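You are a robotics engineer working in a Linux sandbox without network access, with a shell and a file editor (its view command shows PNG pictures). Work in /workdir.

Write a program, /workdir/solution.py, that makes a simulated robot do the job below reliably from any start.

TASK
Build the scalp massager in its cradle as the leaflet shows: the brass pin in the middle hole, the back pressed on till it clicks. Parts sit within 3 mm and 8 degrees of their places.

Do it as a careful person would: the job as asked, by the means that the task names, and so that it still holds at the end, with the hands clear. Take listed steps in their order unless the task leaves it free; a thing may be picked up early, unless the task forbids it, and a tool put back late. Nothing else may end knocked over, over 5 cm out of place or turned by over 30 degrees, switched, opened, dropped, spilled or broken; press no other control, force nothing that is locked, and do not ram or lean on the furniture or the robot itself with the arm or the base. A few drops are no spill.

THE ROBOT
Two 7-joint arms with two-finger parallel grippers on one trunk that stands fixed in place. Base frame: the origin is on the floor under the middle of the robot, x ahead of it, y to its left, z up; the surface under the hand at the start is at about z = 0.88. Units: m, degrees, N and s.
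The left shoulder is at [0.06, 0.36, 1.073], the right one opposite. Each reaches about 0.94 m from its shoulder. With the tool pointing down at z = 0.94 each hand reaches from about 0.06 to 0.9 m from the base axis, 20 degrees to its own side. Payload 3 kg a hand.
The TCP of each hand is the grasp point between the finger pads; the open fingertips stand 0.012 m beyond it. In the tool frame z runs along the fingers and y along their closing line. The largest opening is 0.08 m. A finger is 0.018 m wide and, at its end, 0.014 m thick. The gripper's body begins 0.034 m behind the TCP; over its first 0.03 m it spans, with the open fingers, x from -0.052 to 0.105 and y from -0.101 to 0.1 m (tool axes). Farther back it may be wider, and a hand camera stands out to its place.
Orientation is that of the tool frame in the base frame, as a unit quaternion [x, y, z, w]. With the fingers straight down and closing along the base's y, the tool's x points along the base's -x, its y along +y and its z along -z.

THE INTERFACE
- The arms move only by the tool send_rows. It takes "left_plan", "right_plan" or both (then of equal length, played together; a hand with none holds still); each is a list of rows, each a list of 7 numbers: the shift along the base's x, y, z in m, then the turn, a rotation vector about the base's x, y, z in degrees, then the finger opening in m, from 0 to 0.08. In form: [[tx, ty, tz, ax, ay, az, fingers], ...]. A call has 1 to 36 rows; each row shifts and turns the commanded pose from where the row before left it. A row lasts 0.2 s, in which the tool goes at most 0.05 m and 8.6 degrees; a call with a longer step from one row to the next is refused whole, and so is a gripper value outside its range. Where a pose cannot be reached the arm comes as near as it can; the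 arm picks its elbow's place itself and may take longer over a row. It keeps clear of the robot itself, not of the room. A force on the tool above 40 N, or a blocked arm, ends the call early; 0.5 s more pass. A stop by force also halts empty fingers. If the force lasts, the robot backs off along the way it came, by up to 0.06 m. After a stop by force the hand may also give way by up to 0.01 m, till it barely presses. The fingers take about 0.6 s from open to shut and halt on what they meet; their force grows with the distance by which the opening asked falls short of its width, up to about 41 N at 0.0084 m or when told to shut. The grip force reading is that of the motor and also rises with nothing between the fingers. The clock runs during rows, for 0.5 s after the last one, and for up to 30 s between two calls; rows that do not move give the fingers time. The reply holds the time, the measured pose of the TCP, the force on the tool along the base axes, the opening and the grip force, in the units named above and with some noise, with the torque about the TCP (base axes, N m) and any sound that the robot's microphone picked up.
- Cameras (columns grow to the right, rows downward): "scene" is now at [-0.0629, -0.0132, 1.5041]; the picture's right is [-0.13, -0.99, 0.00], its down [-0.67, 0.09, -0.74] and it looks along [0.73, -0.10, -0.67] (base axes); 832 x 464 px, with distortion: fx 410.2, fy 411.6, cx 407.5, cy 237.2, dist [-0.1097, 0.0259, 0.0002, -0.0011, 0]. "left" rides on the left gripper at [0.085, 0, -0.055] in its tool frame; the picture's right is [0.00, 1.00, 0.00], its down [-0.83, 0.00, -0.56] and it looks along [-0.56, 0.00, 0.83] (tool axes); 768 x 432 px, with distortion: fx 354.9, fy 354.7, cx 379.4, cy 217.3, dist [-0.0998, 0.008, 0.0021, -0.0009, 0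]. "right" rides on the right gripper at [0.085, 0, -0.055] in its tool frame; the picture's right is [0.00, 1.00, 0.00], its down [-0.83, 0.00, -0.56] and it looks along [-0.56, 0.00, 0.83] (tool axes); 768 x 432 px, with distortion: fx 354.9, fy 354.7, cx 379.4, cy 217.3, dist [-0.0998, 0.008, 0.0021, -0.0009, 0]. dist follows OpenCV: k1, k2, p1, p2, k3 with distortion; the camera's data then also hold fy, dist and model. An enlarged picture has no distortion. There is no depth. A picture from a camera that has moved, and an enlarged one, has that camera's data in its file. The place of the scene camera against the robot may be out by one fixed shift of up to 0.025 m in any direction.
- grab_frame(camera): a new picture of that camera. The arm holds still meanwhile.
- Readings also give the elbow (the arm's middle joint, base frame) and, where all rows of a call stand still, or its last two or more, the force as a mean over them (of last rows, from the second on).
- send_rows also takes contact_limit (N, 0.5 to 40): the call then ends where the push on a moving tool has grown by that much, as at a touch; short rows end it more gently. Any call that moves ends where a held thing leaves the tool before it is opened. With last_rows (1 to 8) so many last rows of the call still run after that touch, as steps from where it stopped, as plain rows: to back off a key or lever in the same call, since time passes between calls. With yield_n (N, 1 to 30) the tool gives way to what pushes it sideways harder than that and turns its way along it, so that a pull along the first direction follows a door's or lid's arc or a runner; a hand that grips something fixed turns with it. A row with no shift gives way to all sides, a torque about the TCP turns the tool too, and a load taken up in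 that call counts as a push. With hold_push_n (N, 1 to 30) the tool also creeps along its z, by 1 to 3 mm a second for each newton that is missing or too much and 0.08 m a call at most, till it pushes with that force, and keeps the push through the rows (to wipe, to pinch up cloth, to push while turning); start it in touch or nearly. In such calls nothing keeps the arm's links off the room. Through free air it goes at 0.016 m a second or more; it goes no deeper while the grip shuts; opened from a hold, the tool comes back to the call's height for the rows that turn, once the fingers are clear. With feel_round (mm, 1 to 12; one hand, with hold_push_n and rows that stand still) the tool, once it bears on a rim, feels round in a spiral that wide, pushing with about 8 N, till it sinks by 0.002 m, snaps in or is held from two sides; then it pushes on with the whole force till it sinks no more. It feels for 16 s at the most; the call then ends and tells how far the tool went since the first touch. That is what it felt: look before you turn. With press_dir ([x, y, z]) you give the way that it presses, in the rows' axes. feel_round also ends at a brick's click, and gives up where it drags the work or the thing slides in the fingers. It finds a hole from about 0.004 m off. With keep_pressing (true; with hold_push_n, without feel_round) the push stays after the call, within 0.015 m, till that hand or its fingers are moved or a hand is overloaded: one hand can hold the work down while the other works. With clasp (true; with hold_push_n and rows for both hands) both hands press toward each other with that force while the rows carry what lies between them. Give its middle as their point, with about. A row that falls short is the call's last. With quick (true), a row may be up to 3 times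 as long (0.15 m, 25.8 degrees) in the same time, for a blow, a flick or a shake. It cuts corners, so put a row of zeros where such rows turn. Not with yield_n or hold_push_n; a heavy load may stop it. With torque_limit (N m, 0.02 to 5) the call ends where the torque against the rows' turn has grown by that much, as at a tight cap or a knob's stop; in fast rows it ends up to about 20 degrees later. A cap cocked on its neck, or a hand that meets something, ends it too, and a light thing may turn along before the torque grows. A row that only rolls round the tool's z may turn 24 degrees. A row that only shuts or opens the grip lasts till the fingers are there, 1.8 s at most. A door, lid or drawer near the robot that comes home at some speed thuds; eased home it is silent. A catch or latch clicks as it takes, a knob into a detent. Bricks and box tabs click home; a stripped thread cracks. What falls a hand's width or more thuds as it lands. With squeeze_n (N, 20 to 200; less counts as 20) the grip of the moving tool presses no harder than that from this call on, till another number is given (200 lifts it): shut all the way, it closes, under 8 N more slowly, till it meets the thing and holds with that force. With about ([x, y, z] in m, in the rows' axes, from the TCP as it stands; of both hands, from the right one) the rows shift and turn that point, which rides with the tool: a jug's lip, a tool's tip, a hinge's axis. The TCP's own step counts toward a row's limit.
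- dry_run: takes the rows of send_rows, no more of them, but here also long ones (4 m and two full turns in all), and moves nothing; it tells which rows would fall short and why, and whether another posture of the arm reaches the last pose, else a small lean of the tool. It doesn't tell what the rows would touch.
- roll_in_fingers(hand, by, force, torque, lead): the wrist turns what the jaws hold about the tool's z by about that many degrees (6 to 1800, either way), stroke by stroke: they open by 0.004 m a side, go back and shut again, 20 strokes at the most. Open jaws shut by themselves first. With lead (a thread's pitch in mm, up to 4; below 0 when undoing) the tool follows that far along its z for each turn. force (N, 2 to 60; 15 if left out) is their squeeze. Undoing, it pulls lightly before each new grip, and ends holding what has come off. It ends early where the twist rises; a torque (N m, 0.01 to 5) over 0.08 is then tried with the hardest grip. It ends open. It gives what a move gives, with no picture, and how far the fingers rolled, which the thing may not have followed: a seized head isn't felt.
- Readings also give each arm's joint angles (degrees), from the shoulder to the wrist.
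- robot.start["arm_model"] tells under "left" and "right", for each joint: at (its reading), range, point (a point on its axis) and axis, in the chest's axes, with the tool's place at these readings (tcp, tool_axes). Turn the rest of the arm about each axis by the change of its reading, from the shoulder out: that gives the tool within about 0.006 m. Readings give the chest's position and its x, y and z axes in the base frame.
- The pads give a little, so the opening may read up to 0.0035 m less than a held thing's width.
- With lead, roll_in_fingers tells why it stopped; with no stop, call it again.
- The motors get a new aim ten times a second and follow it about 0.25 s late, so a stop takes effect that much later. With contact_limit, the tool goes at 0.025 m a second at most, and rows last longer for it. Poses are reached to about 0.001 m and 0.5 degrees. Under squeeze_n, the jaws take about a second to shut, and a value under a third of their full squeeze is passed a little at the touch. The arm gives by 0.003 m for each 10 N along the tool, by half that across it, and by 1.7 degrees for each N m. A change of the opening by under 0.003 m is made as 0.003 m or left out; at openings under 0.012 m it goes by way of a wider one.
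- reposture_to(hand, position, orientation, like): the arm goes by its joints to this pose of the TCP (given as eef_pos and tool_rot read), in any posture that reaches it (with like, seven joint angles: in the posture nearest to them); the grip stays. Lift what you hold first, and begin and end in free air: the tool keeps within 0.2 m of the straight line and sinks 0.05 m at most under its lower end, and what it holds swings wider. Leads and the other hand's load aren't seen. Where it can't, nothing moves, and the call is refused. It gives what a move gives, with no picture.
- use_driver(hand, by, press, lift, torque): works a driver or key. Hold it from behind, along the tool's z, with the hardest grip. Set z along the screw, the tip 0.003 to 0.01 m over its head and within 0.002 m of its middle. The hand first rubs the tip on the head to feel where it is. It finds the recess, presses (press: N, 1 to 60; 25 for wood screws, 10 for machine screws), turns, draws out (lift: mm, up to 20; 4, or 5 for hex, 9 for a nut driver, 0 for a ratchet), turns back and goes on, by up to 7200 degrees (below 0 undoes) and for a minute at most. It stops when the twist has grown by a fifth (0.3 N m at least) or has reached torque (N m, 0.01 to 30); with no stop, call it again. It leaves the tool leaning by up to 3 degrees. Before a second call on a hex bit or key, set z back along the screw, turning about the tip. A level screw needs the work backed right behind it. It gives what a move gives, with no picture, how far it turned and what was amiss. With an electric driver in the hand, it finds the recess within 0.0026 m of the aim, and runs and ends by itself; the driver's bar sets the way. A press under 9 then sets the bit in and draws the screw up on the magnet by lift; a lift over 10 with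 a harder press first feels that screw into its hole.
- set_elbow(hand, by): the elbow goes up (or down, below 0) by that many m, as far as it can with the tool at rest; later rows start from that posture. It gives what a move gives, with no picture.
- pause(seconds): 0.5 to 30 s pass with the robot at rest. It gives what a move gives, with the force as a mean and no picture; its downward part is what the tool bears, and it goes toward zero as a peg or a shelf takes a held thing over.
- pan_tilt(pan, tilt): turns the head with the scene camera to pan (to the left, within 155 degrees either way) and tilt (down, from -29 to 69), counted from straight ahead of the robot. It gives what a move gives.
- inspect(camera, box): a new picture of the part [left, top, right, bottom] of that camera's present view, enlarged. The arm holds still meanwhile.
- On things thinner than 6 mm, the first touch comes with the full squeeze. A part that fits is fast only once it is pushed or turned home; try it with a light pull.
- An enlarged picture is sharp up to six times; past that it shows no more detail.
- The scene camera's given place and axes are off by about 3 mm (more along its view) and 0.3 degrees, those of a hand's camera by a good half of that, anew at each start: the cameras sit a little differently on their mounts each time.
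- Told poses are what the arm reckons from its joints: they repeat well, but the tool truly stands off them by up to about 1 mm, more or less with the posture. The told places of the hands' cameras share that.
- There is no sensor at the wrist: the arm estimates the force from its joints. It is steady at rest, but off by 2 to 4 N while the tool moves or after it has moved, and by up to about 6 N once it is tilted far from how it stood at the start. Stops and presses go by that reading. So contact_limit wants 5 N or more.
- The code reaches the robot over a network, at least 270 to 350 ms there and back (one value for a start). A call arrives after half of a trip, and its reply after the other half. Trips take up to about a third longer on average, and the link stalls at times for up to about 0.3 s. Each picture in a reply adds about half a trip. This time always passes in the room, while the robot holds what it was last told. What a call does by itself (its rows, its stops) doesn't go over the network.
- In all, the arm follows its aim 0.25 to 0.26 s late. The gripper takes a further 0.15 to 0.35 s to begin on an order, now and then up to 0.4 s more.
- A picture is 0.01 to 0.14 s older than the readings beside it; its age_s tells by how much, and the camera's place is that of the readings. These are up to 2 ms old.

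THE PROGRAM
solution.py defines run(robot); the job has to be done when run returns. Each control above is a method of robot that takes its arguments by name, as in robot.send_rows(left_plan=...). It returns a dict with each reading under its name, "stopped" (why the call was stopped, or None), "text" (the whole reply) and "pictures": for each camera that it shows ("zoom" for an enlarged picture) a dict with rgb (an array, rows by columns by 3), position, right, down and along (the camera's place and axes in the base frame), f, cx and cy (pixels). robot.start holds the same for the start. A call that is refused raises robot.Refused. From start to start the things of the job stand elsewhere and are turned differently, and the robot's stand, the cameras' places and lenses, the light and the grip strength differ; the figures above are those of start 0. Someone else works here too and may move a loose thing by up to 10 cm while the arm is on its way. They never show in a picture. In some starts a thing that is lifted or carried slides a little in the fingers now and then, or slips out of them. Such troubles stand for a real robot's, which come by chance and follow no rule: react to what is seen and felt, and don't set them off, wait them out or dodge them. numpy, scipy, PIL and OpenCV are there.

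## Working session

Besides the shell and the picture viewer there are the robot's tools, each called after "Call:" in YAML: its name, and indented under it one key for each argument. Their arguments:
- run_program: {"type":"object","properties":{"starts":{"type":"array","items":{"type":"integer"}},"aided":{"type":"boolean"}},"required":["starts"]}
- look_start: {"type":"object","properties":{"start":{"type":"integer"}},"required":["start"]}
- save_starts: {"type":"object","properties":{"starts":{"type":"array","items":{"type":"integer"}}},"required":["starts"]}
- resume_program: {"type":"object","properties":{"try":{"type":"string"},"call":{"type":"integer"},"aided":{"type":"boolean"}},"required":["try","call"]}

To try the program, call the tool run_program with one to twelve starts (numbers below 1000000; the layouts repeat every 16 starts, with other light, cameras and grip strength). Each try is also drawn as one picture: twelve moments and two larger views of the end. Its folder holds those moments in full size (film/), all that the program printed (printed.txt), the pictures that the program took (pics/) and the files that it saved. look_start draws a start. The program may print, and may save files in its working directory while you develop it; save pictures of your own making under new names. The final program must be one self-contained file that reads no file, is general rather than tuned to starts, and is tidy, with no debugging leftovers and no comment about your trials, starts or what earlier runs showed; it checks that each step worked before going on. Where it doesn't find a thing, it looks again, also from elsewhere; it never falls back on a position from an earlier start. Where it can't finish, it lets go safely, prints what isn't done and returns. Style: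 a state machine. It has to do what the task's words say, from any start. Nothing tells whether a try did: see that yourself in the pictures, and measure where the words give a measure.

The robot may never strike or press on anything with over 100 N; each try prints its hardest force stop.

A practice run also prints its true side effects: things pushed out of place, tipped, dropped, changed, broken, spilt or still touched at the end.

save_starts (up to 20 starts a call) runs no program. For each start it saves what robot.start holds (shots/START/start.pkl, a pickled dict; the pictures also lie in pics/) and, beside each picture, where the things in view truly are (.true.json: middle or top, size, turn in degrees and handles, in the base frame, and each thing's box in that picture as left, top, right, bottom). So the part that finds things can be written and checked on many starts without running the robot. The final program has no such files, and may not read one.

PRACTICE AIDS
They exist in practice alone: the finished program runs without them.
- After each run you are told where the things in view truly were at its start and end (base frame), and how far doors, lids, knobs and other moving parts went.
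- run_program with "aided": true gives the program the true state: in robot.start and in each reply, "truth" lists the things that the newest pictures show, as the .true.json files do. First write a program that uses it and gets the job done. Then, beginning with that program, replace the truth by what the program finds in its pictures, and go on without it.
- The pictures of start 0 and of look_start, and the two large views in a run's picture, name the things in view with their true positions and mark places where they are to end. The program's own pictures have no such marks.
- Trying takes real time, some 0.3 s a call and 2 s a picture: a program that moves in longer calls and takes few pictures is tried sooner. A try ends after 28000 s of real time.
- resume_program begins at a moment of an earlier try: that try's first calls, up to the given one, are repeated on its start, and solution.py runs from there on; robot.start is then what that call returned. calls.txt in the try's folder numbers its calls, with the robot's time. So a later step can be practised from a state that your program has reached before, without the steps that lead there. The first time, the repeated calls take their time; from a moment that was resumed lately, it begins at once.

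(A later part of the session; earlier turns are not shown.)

```bash
cd /workdir && ls dev dev/src && wc -l dev/src/*.py && cat dev/mk.sh && cat dev/probe.py && cat dev/hook_big.py
```

```text
dev:
a.png
b.png
brief.sh
built.py
cam.py
collect.py
data.py
ed.py
elbow.py
hook_big.py
hook_drop.py
layouts.png
lib0.py
m0.png
m1.png
m2.png
m3.png
mem.py
mk.sh
mont.py
pic.py
plotlay.py
probe.py
rechoose.py
replay.py
sim.py
src
src_018
state.py
t1.py
t10.py
t11.py
t12.py
t13.py
t14.py
t2.py
t3.py
t4.py
t5.py
t6.py
t7.py
t8.py
t9.py
t_ik.py
t_prof.py
truth.py

dev/src:
00_head.py
10_shapes.py
20_hand.py
30_view.py
40_find.py
50_plan.py
60_job.py
  105 dev/src/00_head.py
  217 dev/src/10_shapes.py
  259 dev/src/20_hand.py
  181 dev/src/30_view.py
  341 dev/src/40_find.py
  332 dev/src/50_plan.py
  491 dev/src/60_job.py
 1926 total
#!/bin/bash
cd /workdir && cat dev/src/*.py dev/probe.py ${1:+dev/$1} > solution.py && python3 -c "import solution" && python3 -m pyflakes solution.py 2>/dev/null | head


_run = run
def run(robot):
    """development wrapper: logs go to a file, the truth is only compared with"""
    import pickle, traceback, time, builtins
    global LOG, PROBE
    np.set_printoptions(suppress=True, linewidth=200)
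    f=open('log.txt','w'); f2=open('detail.txt','w'); last={}
    def LOG(*w,level=1):
        if level==1: builtins.print(round(last.get('t',0),1),last.get('n',0),*w,file=f,flush=True)
        builtins.print(round(last.get('t',0),1),last.get('n',0),*w,file=f2,flush=True)
    class Tap:
        start=robot.start; Refused=robot.Refused
        def __getattr__(s,n):
            def g(**k):
                r=getattr(robot,n)(**k); last['n']=last.get('n',0)+1; last['t']=r.get('t',last.get('t',0))
                rows=k.get('left_plan') or k.get('right_plan') or []
                LOG('  CALL',n,len(rows),{a:b for a,b in k.items() if 'plan' not in a},' | '.join(l[:200] for l in r.get('text','').splitlines() if not l.startswith(('chest','head pan','right_' if 'left_plan' in k else 'left_' if 'right_plan' in k or k.get('hand')=='right' else 'right_','truth'))),level=2)
                if r.get('stopped') or r.get('heard'): LOG('   !!',(r.get('stopped') or '')[:75],r.get('heard'))
                if r.get('truth'): last['truth']=r['truth']
                return r
            return g
    tap=Tap()
    def PROBE(job,placed,seat):
        if 'truth' not in last: return
        tap.grab_frame(camera=job.arm.side); T=last['truth']
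        t=min([x for x in T if x['name'].endswith(placed.shape.name)],key=lambda x:np.linalg.norm(x['centre']-placed.middle),default=None)
        h=[x for x in T if x['name']=='massager head']
        if t and h: LOG('   TRUE part-est',np.round((t['centre']-placed.middle)/MM,1),'tilt',t['tilt'],'head-est',np.round((h[0]['centre']-job.bench.head.middle)/MM,1),h[0]['yaw'],'est part-seat',np.round((placed.foot-seat.foot)/MM,1))
    globals()['print']=lambda *a,**k: (builtins.print(*a,**k), None if k else LOG('PRINT',*a))
    choose=Job.choose
    def logged(self):
        a=self.arms
        try: pickle.dump(dict(board=(self.board.middle,self.board.heading),head=(self.bench.head.foot,self.bench.head.axis),heading=self.bench.heading,
                parts=[(p.shape.name,p.foot,p.axis) for p in self.bench.parts],clutter=self.bench.clutter.field.astype(np.float32),side=self.arm.side,
                readings={k:v for k,v in self.arm.readings.items() if k.startswith(('left','right'))},model=robot.start['arm_model'],chest=robot.start['chest position']),open('state%03d.pkl'%last.get('n',0),'wb'))
        except Exception as e: LOG('dump failed',e)
        t0=time.process_time(); r=choose(self); LOG('   cpu',round(time.process_time()-t0,1),level=2); return r
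    logged.__name__='choose'; Job.choose=logged
    try: _run(tap)
    except Exception:
        LOG(traceback.format_exc()); raise


_rng=np.random.default_rng()
_left={DISC:3,BACK:3,'nudge':1}
def _drop(job):
    arm=job.arm; shape=job.held.shape; _left[shape]-=1
    mid=job.held.out_of(arm.aim).foot
    off=unit((mid-job.bench.head.top)*[1,1,0]+direction(_rng.uniform(0,360))*0.02)*_rng.uniform(10,70)*MM
    shift=job.bench.head.top+off-mid+_rng.uniform(35,55)*MM*UP
    job.travel(arm,Pose(arm.aim.p+shift,arm.aim.R),job.held)
    LOG('NOTE drop',shape.name,np.round(off/MM))
    arm.set_fingers(0.08)
    job.held=None
    arm.settle()
    for t in job.robot.grab_frame(camera=arm.side).get('truth',[]):
        if t['name'].endswith(shape.name): LOG('NOTE lies',np.round(job.board.local(np.array(t['centre']))/MM),t['tilt'])
    raise Setback('test drop')
_set_in=Job.set_in
def set_in(self):
    if _left.get(self.held.shape,0)>0: _drop(self)
    return _set_in(self)
Job.set_in=set_in
_choose=Job.choose
def choose(self):
    r=_choose(self)
    if _left['nudge'] and self.wanted and self.wanted[0].shape is WOOD and self.wanted[0].axis[2]<0.5:
        _left['nudge']=0; LOG('NOTE pins',[np.round(self.board.local(p.middle)/MM) for p in self.wanted]); _left['after']=1; return self.nudge
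    if _left.pop('after',0): LOG('NOTE pins',[np.round(self.board.local(p.middle)/MM) for p in self.wanted])
    return r
Job.choose=choose
```

```bash
cd /workdir && cat dev/src/00_head.py dev/src/10_shapes.py dev/src/20_hand.py
```

```text
"""Builds the scalp massager in its cradle: brass pin, six wooden pins, pressure disc, back.

The parts are found with the hand cameras, by colour first and then by fitting their known shapes
to the edges in the pictures. Every grasp is chosen by checking a model of the hand against the
things around the part. A state machine (class Job) takes the leaflet's steps in their order and
looks at the result of each one before it goes on.
"""
import heapq
import itertools
from collections import namedtuple

import cv2
import numpy as np
from scipy import ndimage
from scipy.spatial import cKDTree
from scipy.spatial.transform import Rotation

MM = 0.001
UP = np.array([0.0, 0.0, 1.0])
TOOL_DOWN = np.diag([-1.0, 1.0, -1.0])
COUNTER_HEIGHT = 0.88

Pose = namedtuple("Pose", "p R")


def LOG(*words, level=1):
    print(*words)


class Setback(Exception):
    """A step did not go as planned; the job looks around and carries on from what it sees."""


# ---------------------------------------------------------------------------------- geometry

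def unit(v):
    return v / np.linalg.norm(v, axis=-1, keepdims=True)


def spin(vector):
    return Rotation.from_rotvec(vector).as_matrix()


def spin_of(matrix):
    return Rotation.from_matrix(matrix).as_rotvec()


def yaw(degrees):
    return spin(np.multiply.outer(np.radians(degrees), UP))


def attitude(heading, tilt=0.0, roll=0.0):
    """Tool axes. The camera looks along the heading; a positive tilt leans the fingers that way."""
    angles = np.stack(np.broadcast_arrays(heading, roll, np.negative(tilt)), -1)
    return Rotation.from_euler("ZXY", angles, degrees=True).as_matrix() @ TOOL_DOWN


def attitude_angles(R):
    heading, roll, pitch = Rotation.from_matrix(R @ TOOL_DOWN).as_euler("ZXY", degrees=True)
    return np.array([heading, -pitch, roll])


def turn_onto(a, b):
    """The shortest rotation that takes the direction a to the direction b."""
    normal = np.cross(a, b)
    sine = np.linalg.norm(normal)
    if sine < 1e-9:
        normal, sine = unit(np.cross(a, [0.6, 0.8, 0.0])), 1.0
        return spin(normal * (np.pi if a @ b < 0 else 0.0))
    return spin(normal / sine * np.arctan2(sine, a @ b))


def angle_between(a, b):
    return np.degrees(np.arccos(np.clip(a @ b, -1.0, 1.0)))


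def direction(heading, elevation=0.0):
    h, e = np.broadcast_arrays(np.radians(heading), np.radians(elevation))
    return np.stack([np.cos(h) * np.cos(e), np.sin(h) * np.cos(e), np.sin(e)], -1)


def heading_of(v):
    return np.degrees(np.arctan2(v[1], v[0]))


def combinations(*values):
    """One array per argument; together they hold every combination of the values."""
    return [grid.ravel() for grid in np.meshgrid(*values, indexing="ij")]


def likeness_of_turns(many, one):
    """The cosine of the angle between each of many rotations and another."""
    return (np.einsum("...ij,ij", many, one) - 1) / 2


def alike(many, one, distance, degrees):
    """Which of many poses lie within a distance and an angle of another."""
    return ((np.linalg.norm(many.p - one.p, axis=-1) < distance)
            & (likeness_of_turns(many.R, one.R) > np.cos(np.radians(degrees))))


def raised(pose, height):
    return Pose(pose.p + height * UP, pose.R)


# ---------------------------------------------------------------------------------- the parts

class Shape:
    """A turned part. The outline runs from the foot to the top, as (radius, height) in mm."""
    CELL = 0.2 * MM
    BORDER = 12 * MM

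    def __init__(self, name, outline, creases=()):
        self.name = name
        self.outline = np.array(outline, float) * MM
        self.creases = set(creases)
        self.radius, self.length = self.outline.max(0)
        step = unit(np.diff(self.outline, axis=0))
        self.normals = np.column_stack([step[:, 1], -step[:, 0]])
        self.field = self._distance_field()

    def _distance_field(self):
        size = np.ceil((self.outline.max(0) + [self.BORDER, 2 * self.BORDER]) / self.CELL).astype(int)
        spots = np.moveaxis(np.indices(size), 0, -1) * self.CELL - [0, self.BORDER]
        nearest = np.full(size, np.inf)
        inside = np.zeros(size, bool)
        for a, b in zip(self.outline, self.outline[1:]):
            share = np.clip((spots - a) @ (b - a) / ((b - a) @ (b - a)), 0, 1)
            nearest = np.minimum(nearest, np.linalg.norm(spots - a - share[..., None] * (b - a), axis=-1))
            if a[1] != b[1]:
                crossing = a[0] + (spots[..., 1] - a[1]) * (b[0] - a[0]) / (b[1] - a[1])
                inside ^= ((a[1] > spots[..., 1]) != (b[1] > spots[..., 1])) & (spots[..., 0] < crossing)
        return np.where(inside, -nearest, nearest).astype(np.float32)

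    def distance(self, radius, height):
        row = np.minimum(radius / self.CELL + 0.5, self.field.shape[0] - 1).astype(int)
        column = np.clip((height + self.BORDER) / self.CELL + 0.5, 0, self.field.shape[1] - 1).astype(int)
        return self.field[row, column]


def pin_shape(name, length):
    neck = length - 10
    return Shape(name, [(0, 0), (2.1, 0.6), (3.6, 4), (4.5, neck - 11), (4.5, neck), (7, neck),
                        (7, length - 1), (6, length), (0, length)], creases=(5, 6))


WOOD = pin_shape("wooden pin", 44)
BRASS = pin_shape("brass pin", 38)
DISC = Shape("pressure disc", [(0, 0), (34, 0), (35, 1), (35, 5), (5.8, 5), (5.8, 18), (5, 19), (0, 19)], creases=(3, 5))
BACK = Shape("back", [(0, 0), (34, 0), (36, 3), (36, 8), (40, 8), (40, 11), (30, 17.5), (12.3, 21), (12.3, 31),
                      (16.6, 37), (18, 48), (13, 53.4), (0, 54)], creases=(5,))
HEAD = Shape("head", [(0, 0), (40, 0), (40, 31), (37, 31), (36, 8), (0, 8)], creases=(2, 3))
CRADLE = Shape("cradle", [(36, 0), (49, 0), (49, 41), (42, 41), (36, 36), (36, 0)], creases=(2, 3))
STAND = Shape("stand", [(5, 0), (14, 0), (14, 21), (5, 21), (5, 0)], creases=(2, 3))
PINS = (BRASS, WOOD)

BOARD_HALF = np.array([150, 210]) * MM
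BOARD_THICKNESS = 12 * MM
STAND_PLACES = np.array([(-90, 110), (-30, 110), (30, 110), (-90, 165), (-30, 165), (30, 165), (90, 165)]) * MM
HEAD_LIFT = 32 * MM
HEAD_FLOOR = 8 * MM
HOLE_CIRCLE = 24 * MM
PIN_HEAD = 10 * MM
PIN_SLOPE = 7.0
DISC_PLATE = 5 * MM


class Body:
    """A turned part at a place: its foot and the direction from there to its top."""

    def __init__(self, shape, foot, axis=UP):
        self.shape = shape
        self.foot = np.array(foot, float)
        self.axis = unit(np.array(axis, float))

    def at(self, height):
        return self.foot + np.multiply.outer(height, self.axis)

    @property
    def middle(self):
        return self.at(self.shape.length / 2)

    @property
    def top(self):
        return self.at(self.shape.length)

    def moved(self, shift, turn=np.eye(3)):
        """The body turned about its middle and shifted."""
        axis = turn @ self.axis
        return Body(self.shape, self.middle + shift - axis * self.shape.length / 2, axis)

    def offset_from(self, other):
        return max(np.linalg.norm(self.foot - other.foot), np.linalg.norm(self.top - other.top))

    def into(self, pose):
        return Body(self.shape, (self.foot - pose.p) @ pose.R, self.axis @ pose.R)

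    def out_of(self, pose):
        return Body(self.shape, pose.p + pose.R @ self.foot, pose.R @ self.axis)

    def bounds(self):
        spread = self.shape.radius * np.sqrt(np.maximum(1 - self.axis ** 2, 0))
        return np.minimum(self.foot, self.top) - spread, np.maximum(self.foot, self.top) + spread

    def distance(self, points):
        offset = points - self.foot
        height = offset @ self.axis
        radius = np.sqrt(np.maximum(np.einsum("...i,...i", offset, offset) - height ** 2, 0))
        return self.shape.distance(radius, height)

    def skin(self, spacing=2 * MM):
        """Points on the surface."""
        outline = self.shape.outline
        rings = np.vstack([np.linspace(a, b, int(np.linalg.norm(b - a) / spacing) + 2)
                           for a, b in zip(outline, outline[1:])])
        around = direction(np.arange(0, 360, 22.5)) @ turn_onto(UP, self.axis).T
        return (self.at(rings[:, 1])[:, None] + rings[:, :1, None] * around).reshape(-1, 3)

    def edges(self, eye):
        """Points and tangents of the outline and the creases that face an eye."""
        shape = self.shape
        eye_height = (eye - self.foot) @ self.axis
        sideways = eye - self.at(eye_height)
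        eye_radius = np.linalg.norm(sideways)
        toward = sideways / eye_radius
        across = np.cross(self.axis, toward)
        points, tangents = [], []
        for i, ((r, h), (r2, h2), (nr, nh)) in enumerate(zip(shape.outline, shape.outline[1:], shape.normals)):
            cosine = (r + nh / nr * (h - eye_height)) / eye_radius if nr > 1e-6 else 2.0
            if abs(cosine) < 1:
                count = max(1, int(np.hypot(r2 - r, h2 - h) / (1.5 * MM)))
                share = (np.arange(count)[:, None] + 0.5) / count
                for side in (1, -1):
                    out = cosine * toward + side * np.sqrt(1 - cosine ** 2) * across
                    run = (r2 - r) * out + (h2 - h) * self.axis
                    points.append(self.at(h) + r * out + share * run)
                    tangents.append(np.tile(unit(run), (count, 1)))
            mr, mh = shape.normals[i - 1]
            if i == 0 or mr * nh - mh * nr < 0:
                continue
            angle = np.linspace(0, 2 * np.pi, int(np.clip(4000 * r, 16, 90)), endpoint=False)
            facing = sum(a * (eye_radius * np.cos(angle) - r) + b * (eye_height - h) > 0
                         for a, b in ((mr, mh), (nr, nh)))
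            angle = angle[(facing == 1) | ((facing == 2) & (i in shape.creases))]
            out = np.outer(np.cos(angle), toward) + np.outer(np.sin(angle), across)
            points.append(self.at(h) + r * out)
            tangents.append(np.cross(self.axis, out))
        return np.vstack(points), np.vstack(tangents)


class Board:
    """The parts board: the middle of its top face and its heading."""

    def __init__(self, middle, heading):
        self.middle = np.array(middle, float)
        self.heading = heading
        self.R = yaw(heading)
        self.cradle = Body(CRADLE, self.middle)
        self.stands = [Body(STAND, self.place(*spot)) for spot in STAND_PLACES]
        self.landmarks = [self, self.cradle, *self.stands]
        self.height = self.middle[2]
        self.counter = self.height - BOARD_THICKNESS

    def place(self, x, y, z=0.0):
        return self.middle + np.stack(np.broadcast_arrays(x, y, z), -1) @ self.R.T

    def local(self, points):
        return (points - self.middle) @ self.R

    def outside(self, points):
        """How far points lie beyond the board's rim, seen from above."""
        return (np.abs(self.local(points)[..., :2]) - BOARD_HALF).max(-1)

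    def ground(self, points):
        return np.where(self.outside(points) < 0, self.height, self.counter)

    def lay(self, part):
        """A part as it comes to rest on the board or the counter."""
        axis = direction(heading_of(part.axis), PIN_SLOPE) if part.shape in PINS else UP
        part = part.moved(0.0, turn_onto(part.axis, axis))
        return part.moved((self.ground(part.middle) - part.skin()[:, 2].min()) * UP)

    def levelled(self, part):
        """A part that was seen to lie about flat, as it must truly lie; any other part as it is."""
        laid = self.lay(part)
        return laid if laid.offset_from(part) < 2.2 * MM else part

    def bounds(self):
        spread = np.append(np.abs(self.R[:2, :2]) @ BOARD_HALF, 0)
        return self.middle - spread - BOARD_THICKNESS * UP, self.middle + spread

    def distance(self, points):
        return np.maximum(self.outside(points), points[..., 2] - self.height)

    def edges(self, eye):
        """Points and tangents of the rim, except where the eye also sees the board's side."""
        corners = self.place(*(BOARD_HALF * [(1, 1), (-1, 1), (-1, -1), (1, -1), (1, 1)]).T)
        points, tangents = [np.zeros((0, 3))], [np.zeros((0, 3))]
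        for a, b in zip(corners, corners[1:]):
            if not 0 < np.cross(unit(b - a), UP) @ unit(eye - (a + b) / 2) < 0.3:
                points.append(np.linspace(a, b, 40)[1:-1])
                tangents.append(np.tile(unit(b - a), (38, 1)))
        return np.vstack(points), np.vstack(tangents)


def distance_to(things, points, limit=Shape.BORDER):
    """The distance from each point to the nearest of the things, up to a limit."""
    flat = points.reshape(-1, 3)
    result = np.full(len(flat), limit)
    low, high = flat.min(0, initial=np.inf), flat.max(0, initial=-np.inf)
    columns = np.ascontiguousarray(flat.T)
    for thing in things:
        first, last = thing.bounds()
        first, last = first - limit, last + limit
        if (first > high).any() or (last < low).any():
            continue
        near = np.flatnonzero((columns[2] < last[2]) & (columns[1] > first[1]) & (columns[1] < last[1])
                              & (columns[0] > first[0]) & (columns[0] < last[0]))
        result[near] = np.minimum(result[near], thing.distance(flat[near]))
    return result.reshape(points.shape[:-1])


# ---------------------------------------------------------------------------------- the hand

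CAMERA_PLACE = np.array([0.085, 0.0, -0.055])
CAMERA_LOOK = unit(np.array([-0.5625, 0.0, 0.8268]))
CAMERA_AXES = np.array([[0.0, 1.0, 0.0], np.cross(CAMERA_LOOK, [0.0, 1.0, 0.0]), CAMERA_LOOK])
PAD_HALF_WIDTH = 9 * MM
PAD_END = 12 * MM


def block(first, second):
    """The eight corners of a tapered block between two rectangles (x0, x1, y0, y1, z), in mm."""
    return np.array([[[(x, y, z) for y in (y0, y1)] for x in (x0, x1)]
                     for x0, x1, y0, y1, z in (first, second)], float) * MM


def block_skin(corners, spacing):
    spans = [np.linalg.norm(np.diff(corners, axis=k), axis=-1).max() for k in range(3)]
    shares = combinations(*(np.linspace(0, 1, int(span / spacing) + 2) for span in spans))
    shares = np.array(shares)[:, np.isin(shares, (0.0, 1.0)).any(0)]
    return np.einsum("in,jn,kn,ijkl->nl", *(np.stack([1 - s, s]) for s in shares), corners)


FINGER_BLOCKS = [block((-9, 9, 0, 14, 12), (-9, 9, 0, 14, -5)),
                 block((-9, 9, 6, 14.5, -5), (-10, 10, 16, 25.5, -23)),
                 block((-10, 10, 10, 25.5, -23), (-10.5, 10.5, 10, 25.5, -35))]
PALM_BLOCKS = [block((-16, 16, -96, 96, -34), (-18.5, 18.5, -105, 105, -48)),
               block((-18.5, 18.5, -105, 105, -48), (-26, 26, -105, 105, -100)),
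               block((-52, -20, -16, 16, -43), (-52, -20, -16, 16, -81)),
               block((89, 93, -13, 13, -46), (72, 109, -13, 13, -64)),
               block((72, 109, -13, 13, -64), (80, 96, -13, 13, -83)),
               block((74, 80, -6, 6, -64), (22, 36, -6, 6, -93)),
               block((-45, 45, -45, 45, -100), (-60, 60, -60, 60, -150))]


class HandPoints:
    """Points on the hand, for checking it against the things around."""

    def __init__(self, finger_spacings, palm_spacings):
        finger = np.vstack([block_skin(b, s * MM) for b, s in zip(FINGER_BLOCKS, finger_spacings)])
        palm = np.vstack([block_skin(b, s * MM) for b, s in zip(PALM_BLOCKS, palm_spacings)])
        self.points = np.vstack([finger, finger * [1, -1, 1], palm])
        self.side = np.repeat([0.5, -0.5, 0.0], [len(finger), len(finger), len(palm)])

    def placed(self, p, R, opening):
        """The points in the room; the arguments may hold many poses."""
        points = self.points @ np.swapaxes(R, -1, -2) + p[..., None, :]
        return points + np.multiply.outer(opening, self.side)[..., None] * R[..., None, :, 1]


FINE_HAND = HandPoints((2.2, 3, 4), (4, 14, 5, 5, 8, 8, 30))
ROUGH_HAND = HandPoints((7.5, 15, 30), (15, 300, 20, 30, 60, 60, 300))


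class Kinematics:
    """The arm's joints, and the posture that it takes when it follows a path of the tool."""
    ELBOW, WRIST = 3, 5

    def __init__(self, model, chest):
        self.rest = np.radians(model["at"])
        self.limits = np.radians(model["range"])
        self.pivots = np.array(model["point"]) + chest
        self.axes = unit(np.array(model["axis"], float))
        self.tool = Pose(np.array(model["tcp"]) + chest, Rotation.from_matrix(np.transpose(model["tool_axes"])).as_matrix())
        self.shoulder = self.pivots[0]
        to_tool = (self.tool.p - self.pivots[self.WRIST]) @ self.tool.R
        self.tool_length, self.tool_offset = to_tool[2], np.hypot(*to_tool[:2])
        self.length = sum(np.linalg.norm(self.pivots[self.ELBOW] - self.pivots[k]) for k in (0, self.WRIST))

    def forward(self, joints):
        R, shift = np.eye(3), np.zeros(3)
        pivots, axes = np.empty((7, 3)), np.empty((7, 3))
        for i, turn in enumerate(spin(self.axes * (joints - self.rest)[:, None])):
            pivots[i], axes[i] = R @ self.pivots[i] + shift, R @ self.axes[i]
            R = R @ turn
            shift = pivots[i] - R @ self.pivots[i]
        return Pose(R @ self.tool.p + shift, R @ self.tool.R), pivots, axes

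    def spare_reach(self, p, R):
        """How much farther the wrist could be from the shoulder; the arguments may hold many poses."""
        offset = p - self.tool_length * R[..., 2] - self.shoulder
        along = (offset * R[..., 2]).sum(-1)
        across = np.sqrt(np.maximum((offset ** 2).sum(-1) - along ** 2, 0))
        return self.length - np.hypot(along, across - self.tool_offset)

    def spare_turn(self, joints):
        """How many degrees each joint is from its nearer stop."""
        return np.degrees(np.minimum(joints - self.limits[:, 0], self.limits[:, 1] - joints))

    def swivel(self, joints):
        """How far the elbow stands off the upright plane through the shoulder and the wrist."""
        pivots = self.forward(joints)[1] - self.shoulder
        return abs(pivots[self.ELBOW] @ unit(np.cross(UP, pivots[self.WRIST])))

    def follow(self, joints, path):
        """The joint angles at the end of a path and the joints' places along it; None if the arm cannot follow."""
        places = []
        least = np.minimum(self.spare_turn(joints) - 1.0, 4.0)
        for goal in path:
            before = joints
            for _ in range(6):
                tool, pivots, axes = self.forward(joints)
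                error = np.append(goal.p - tool.p, spin_of(goal.R @ tool.R.T))
                if np.abs(error).max() < 1.5 * MM:
                    break
                J = np.vstack([np.cross(axes, tool.p - pivots).T, axes.T])
                joints = joints + J.T @ np.linalg.solve(J @ J.T + 1e-5 * np.eye(6), error)
            else:
                return None
            if (self.spare_turn(joints) < least).any() or np.abs(joints - before).max() > np.radians(28):
                return None
            places.append(pivots)
        return joints, np.array(places)


def line(start, goal, windings=0, stride=0.035, swing=7.0):
    """Poses from start to goal that set off and arrive gently; windings adds full turns of heading."""
    first, last = attitude_angles(start.R), attitude_angles(goal.R)
    change = last - first
    change[0] = (change[0] + 180) % 360 - 180 + 360 * windings
    turning = np.hypot(abs(change[0]) + 0.5 * abs(change[2]), abs(change[1]) + 0.5 * abs(change[2]))
    steps = max(np.linalg.norm(goal.p - start.p) / stride, turning / swing)
    if steps < 0.1:
        return [goal]
    count = int(steps) + 3
    speeds = np.minimum(np.minimum(np.arange(count) + 1, count - np.arange(count)), 3.0)
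    speeds = np.append(speeds, 1.0) if count < 4 else np.insert(speeds, count // 2, 3.0)
    shares = np.cumsum(speeds) / speeds.sum()
    turns = attitude(*(first + np.outer(shares, change)).T)
    return [Pose(start.p + s * (goal.p - start.p), R) for s, R in zip(shares, turns)]


def in_short_steps(start, path):
    """The path with poses put in where a step would be too long for a row."""
    poses = []
    for before, after in zip([start, *path], path):
        shift, turn = after.p - before.p, spin_of(after.R @ before.R.T)
        count = int(max(np.linalg.norm(shift) / 0.048, np.degrees(np.linalg.norm(turn)) / 8.3)) + 1
        poses += [Pose(before.p + shift * k / count, spin(turn * k / count) @ before.R) for k in range(1, count + 1)]
    return poses


class Arm:
    """One arm: what it was last told, what it reads, and its hand camera."""
    ROWS_PER_CALL = 36

    def __init__(self, robot, side, readings):
        self.robot, self.side, self.readings = robot, side, readings
        self.kinematics = Kinematics(robot.start["arm_model"][side], robot.start["chest position"])
        self.lens = robot.start["pictures"][side]
        self.camera_error = np.zeros((2, 3))
        self.board_colour = np.zeros(3, np.float32)
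        self.aim = self.pose
        self.opening = min(self.width, 0.08)
        self.heard = ""

    @property
    def pose(self):
        return Pose(np.array(self.readings[self.side + "_eef_pos"], float),
                    Rotation.from_quat(self.readings[self.side + "_tool_rot"]).as_matrix())

    @property
    def joints(self):
        return np.radians(self.readings[self.side + "_joint angles"])

    @property
    def width(self):
        return self.readings[self.side + "_grip_width"]

    @property
    def force(self):
        return np.array(self.readings[self.side + "_ft_force"], float)

    def send(self, path, give=5 * MM, **options):
        """Runs along a path. Returns why the arm was stopped, or None. It may give way by so much."""
        path = in_short_steps(self.aim, path)
        for first in range(0, len(path), self.ROWS_PER_CALL):
            rows = []
            for pose in path[first:first + self.ROWS_PER_CALL]:
                turn = np.degrees(spin_of(pose.R @ self.aim.R.T))
                rows.append([float(v) for v in (*(pose.p - self.aim.p), *turn, self.opening)])
                self.aim = pose
            reply = self.robot.send_rows(**{self.side + "_plan": rows}, **options)
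            self.readings.update(reply)
            self.heard += str(reply.get("heard") or "")
            if reply["stopped"] or not alike(self.pose, self.aim, give, 4.0):
                self.aim = self.pose
                return reply["stopped"] or "it fell short of its goal"
        return None

    def go(self, path):
        """Runs along a path through free air and comes to rest; later steps count from where it rests."""
        stop = self.send([*path, path[-1]])
        if stop:
            raise Setback(f"the {self.side} arm was stopped on its way ({stop})")
        LOG('      rest', np.round((self.pose.p - self.aim.p) / MM, 1), np.round(np.degrees(spin_of(self.pose.R @ self.aim.R.T)), 1), level=2)
        self.aim = self.pose

    def creep(self, goal, stride, limit):
        """Goes straight up or down to a goal and stops at a touch. Returns how much of the way is left."""
        height = self.aim.p[2] - goal.p[2]
        path = [raised(goal, rest) for rest in np.linspace(height, 0.0, int(abs(height) / stride) + 2)]
        return np.linalg.norm(self.pose.p - goal.p) if self.send([*path, goal], contact_limit=limit) else 0.0

    def lower(self, goal, careful):
        """Goes down to a goal; before the careful last stretch it makes up for how far it has strayed."""
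        left = self.creep(raised(goal, careful), 4 * MM, limit=7.0)
        if left > 0:
            return left + careful
        self.aim = self.pose
        return self.creep(goal, 1.5 * MM, limit=6.0)

    def lift(self, goal):
        return self.creep(goal, 4 * MM, limit=15.0)

    def raise_elbow(self):
        """Brings an elbow that has wandered sideways back to the top."""
        if self.kinematics.swivel(self.joints) > 45 * MM:
            self.readings.update(self.robot.set_elbow(hand=self.side, by=0.3))
            self.aim = self.pose

    def settle(self):
        """Waits till the fingers have come to rest."""
        self.readings.update(self.robot.pause(seconds=1.0))

    def holds(self, held):
        low, high = grip_widths(held)
        return low < self.width < high

    @property
    def is_empty(self):
        return self.width < 2.5 * MM

    def set_fingers(self, opening, **options):
        self.opening = float(np.clip(opening, 0.0, 0.08))
        self.send([self.aim], give=10 * MM, **options)

    def reposture(self, pose):
        """Goes by the joints to a pose, bent as at the start and with no twist in the arm."""
        self.readings.update(self.robot.reposture_to(
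            hand=self.side, position=pose.p.tolist(), orientation=Rotation.from_matrix(pose.R).as_quat().tolist(),
            like=[angle * (k % 2) for k, angle in enumerate(self.robot.start[self.side + "_joint angles"])]))
        self.aim = self.pose

    def picture(self, points=None):
        """A picture of the hand camera; with points, enlarged so that it just holds them."""
        if points is None:
            return View(self.robot.grab_frame(camera=self.side)["pictures"][self.side], self)
        right, down, along = CAMERA_AXES @ self.pose.R.T
        whole = View(dict(self.lens, position=self.pose.p + self.pose.R @ CAMERA_PLACE,
                          right=right, down=down, along=along), self)
        pixels = whole.project(points)
        size = np.array(whole.size, float)
        low, high = np.clip(pixels.min(0), 0, size), np.clip(pixels.max(0), 0, size)
        half = size / 2 * np.clip(((high - low) / size).max(), 0.18, 1.0)
        middle = np.clip((low + high) / 2, half, size - half)
        box = [int(v) for v in (*(middle - half), *(middle + half))]
        return View(self.robot.inspect(camera=self.side, box=box)["pictures"]["zoom"], self)
```

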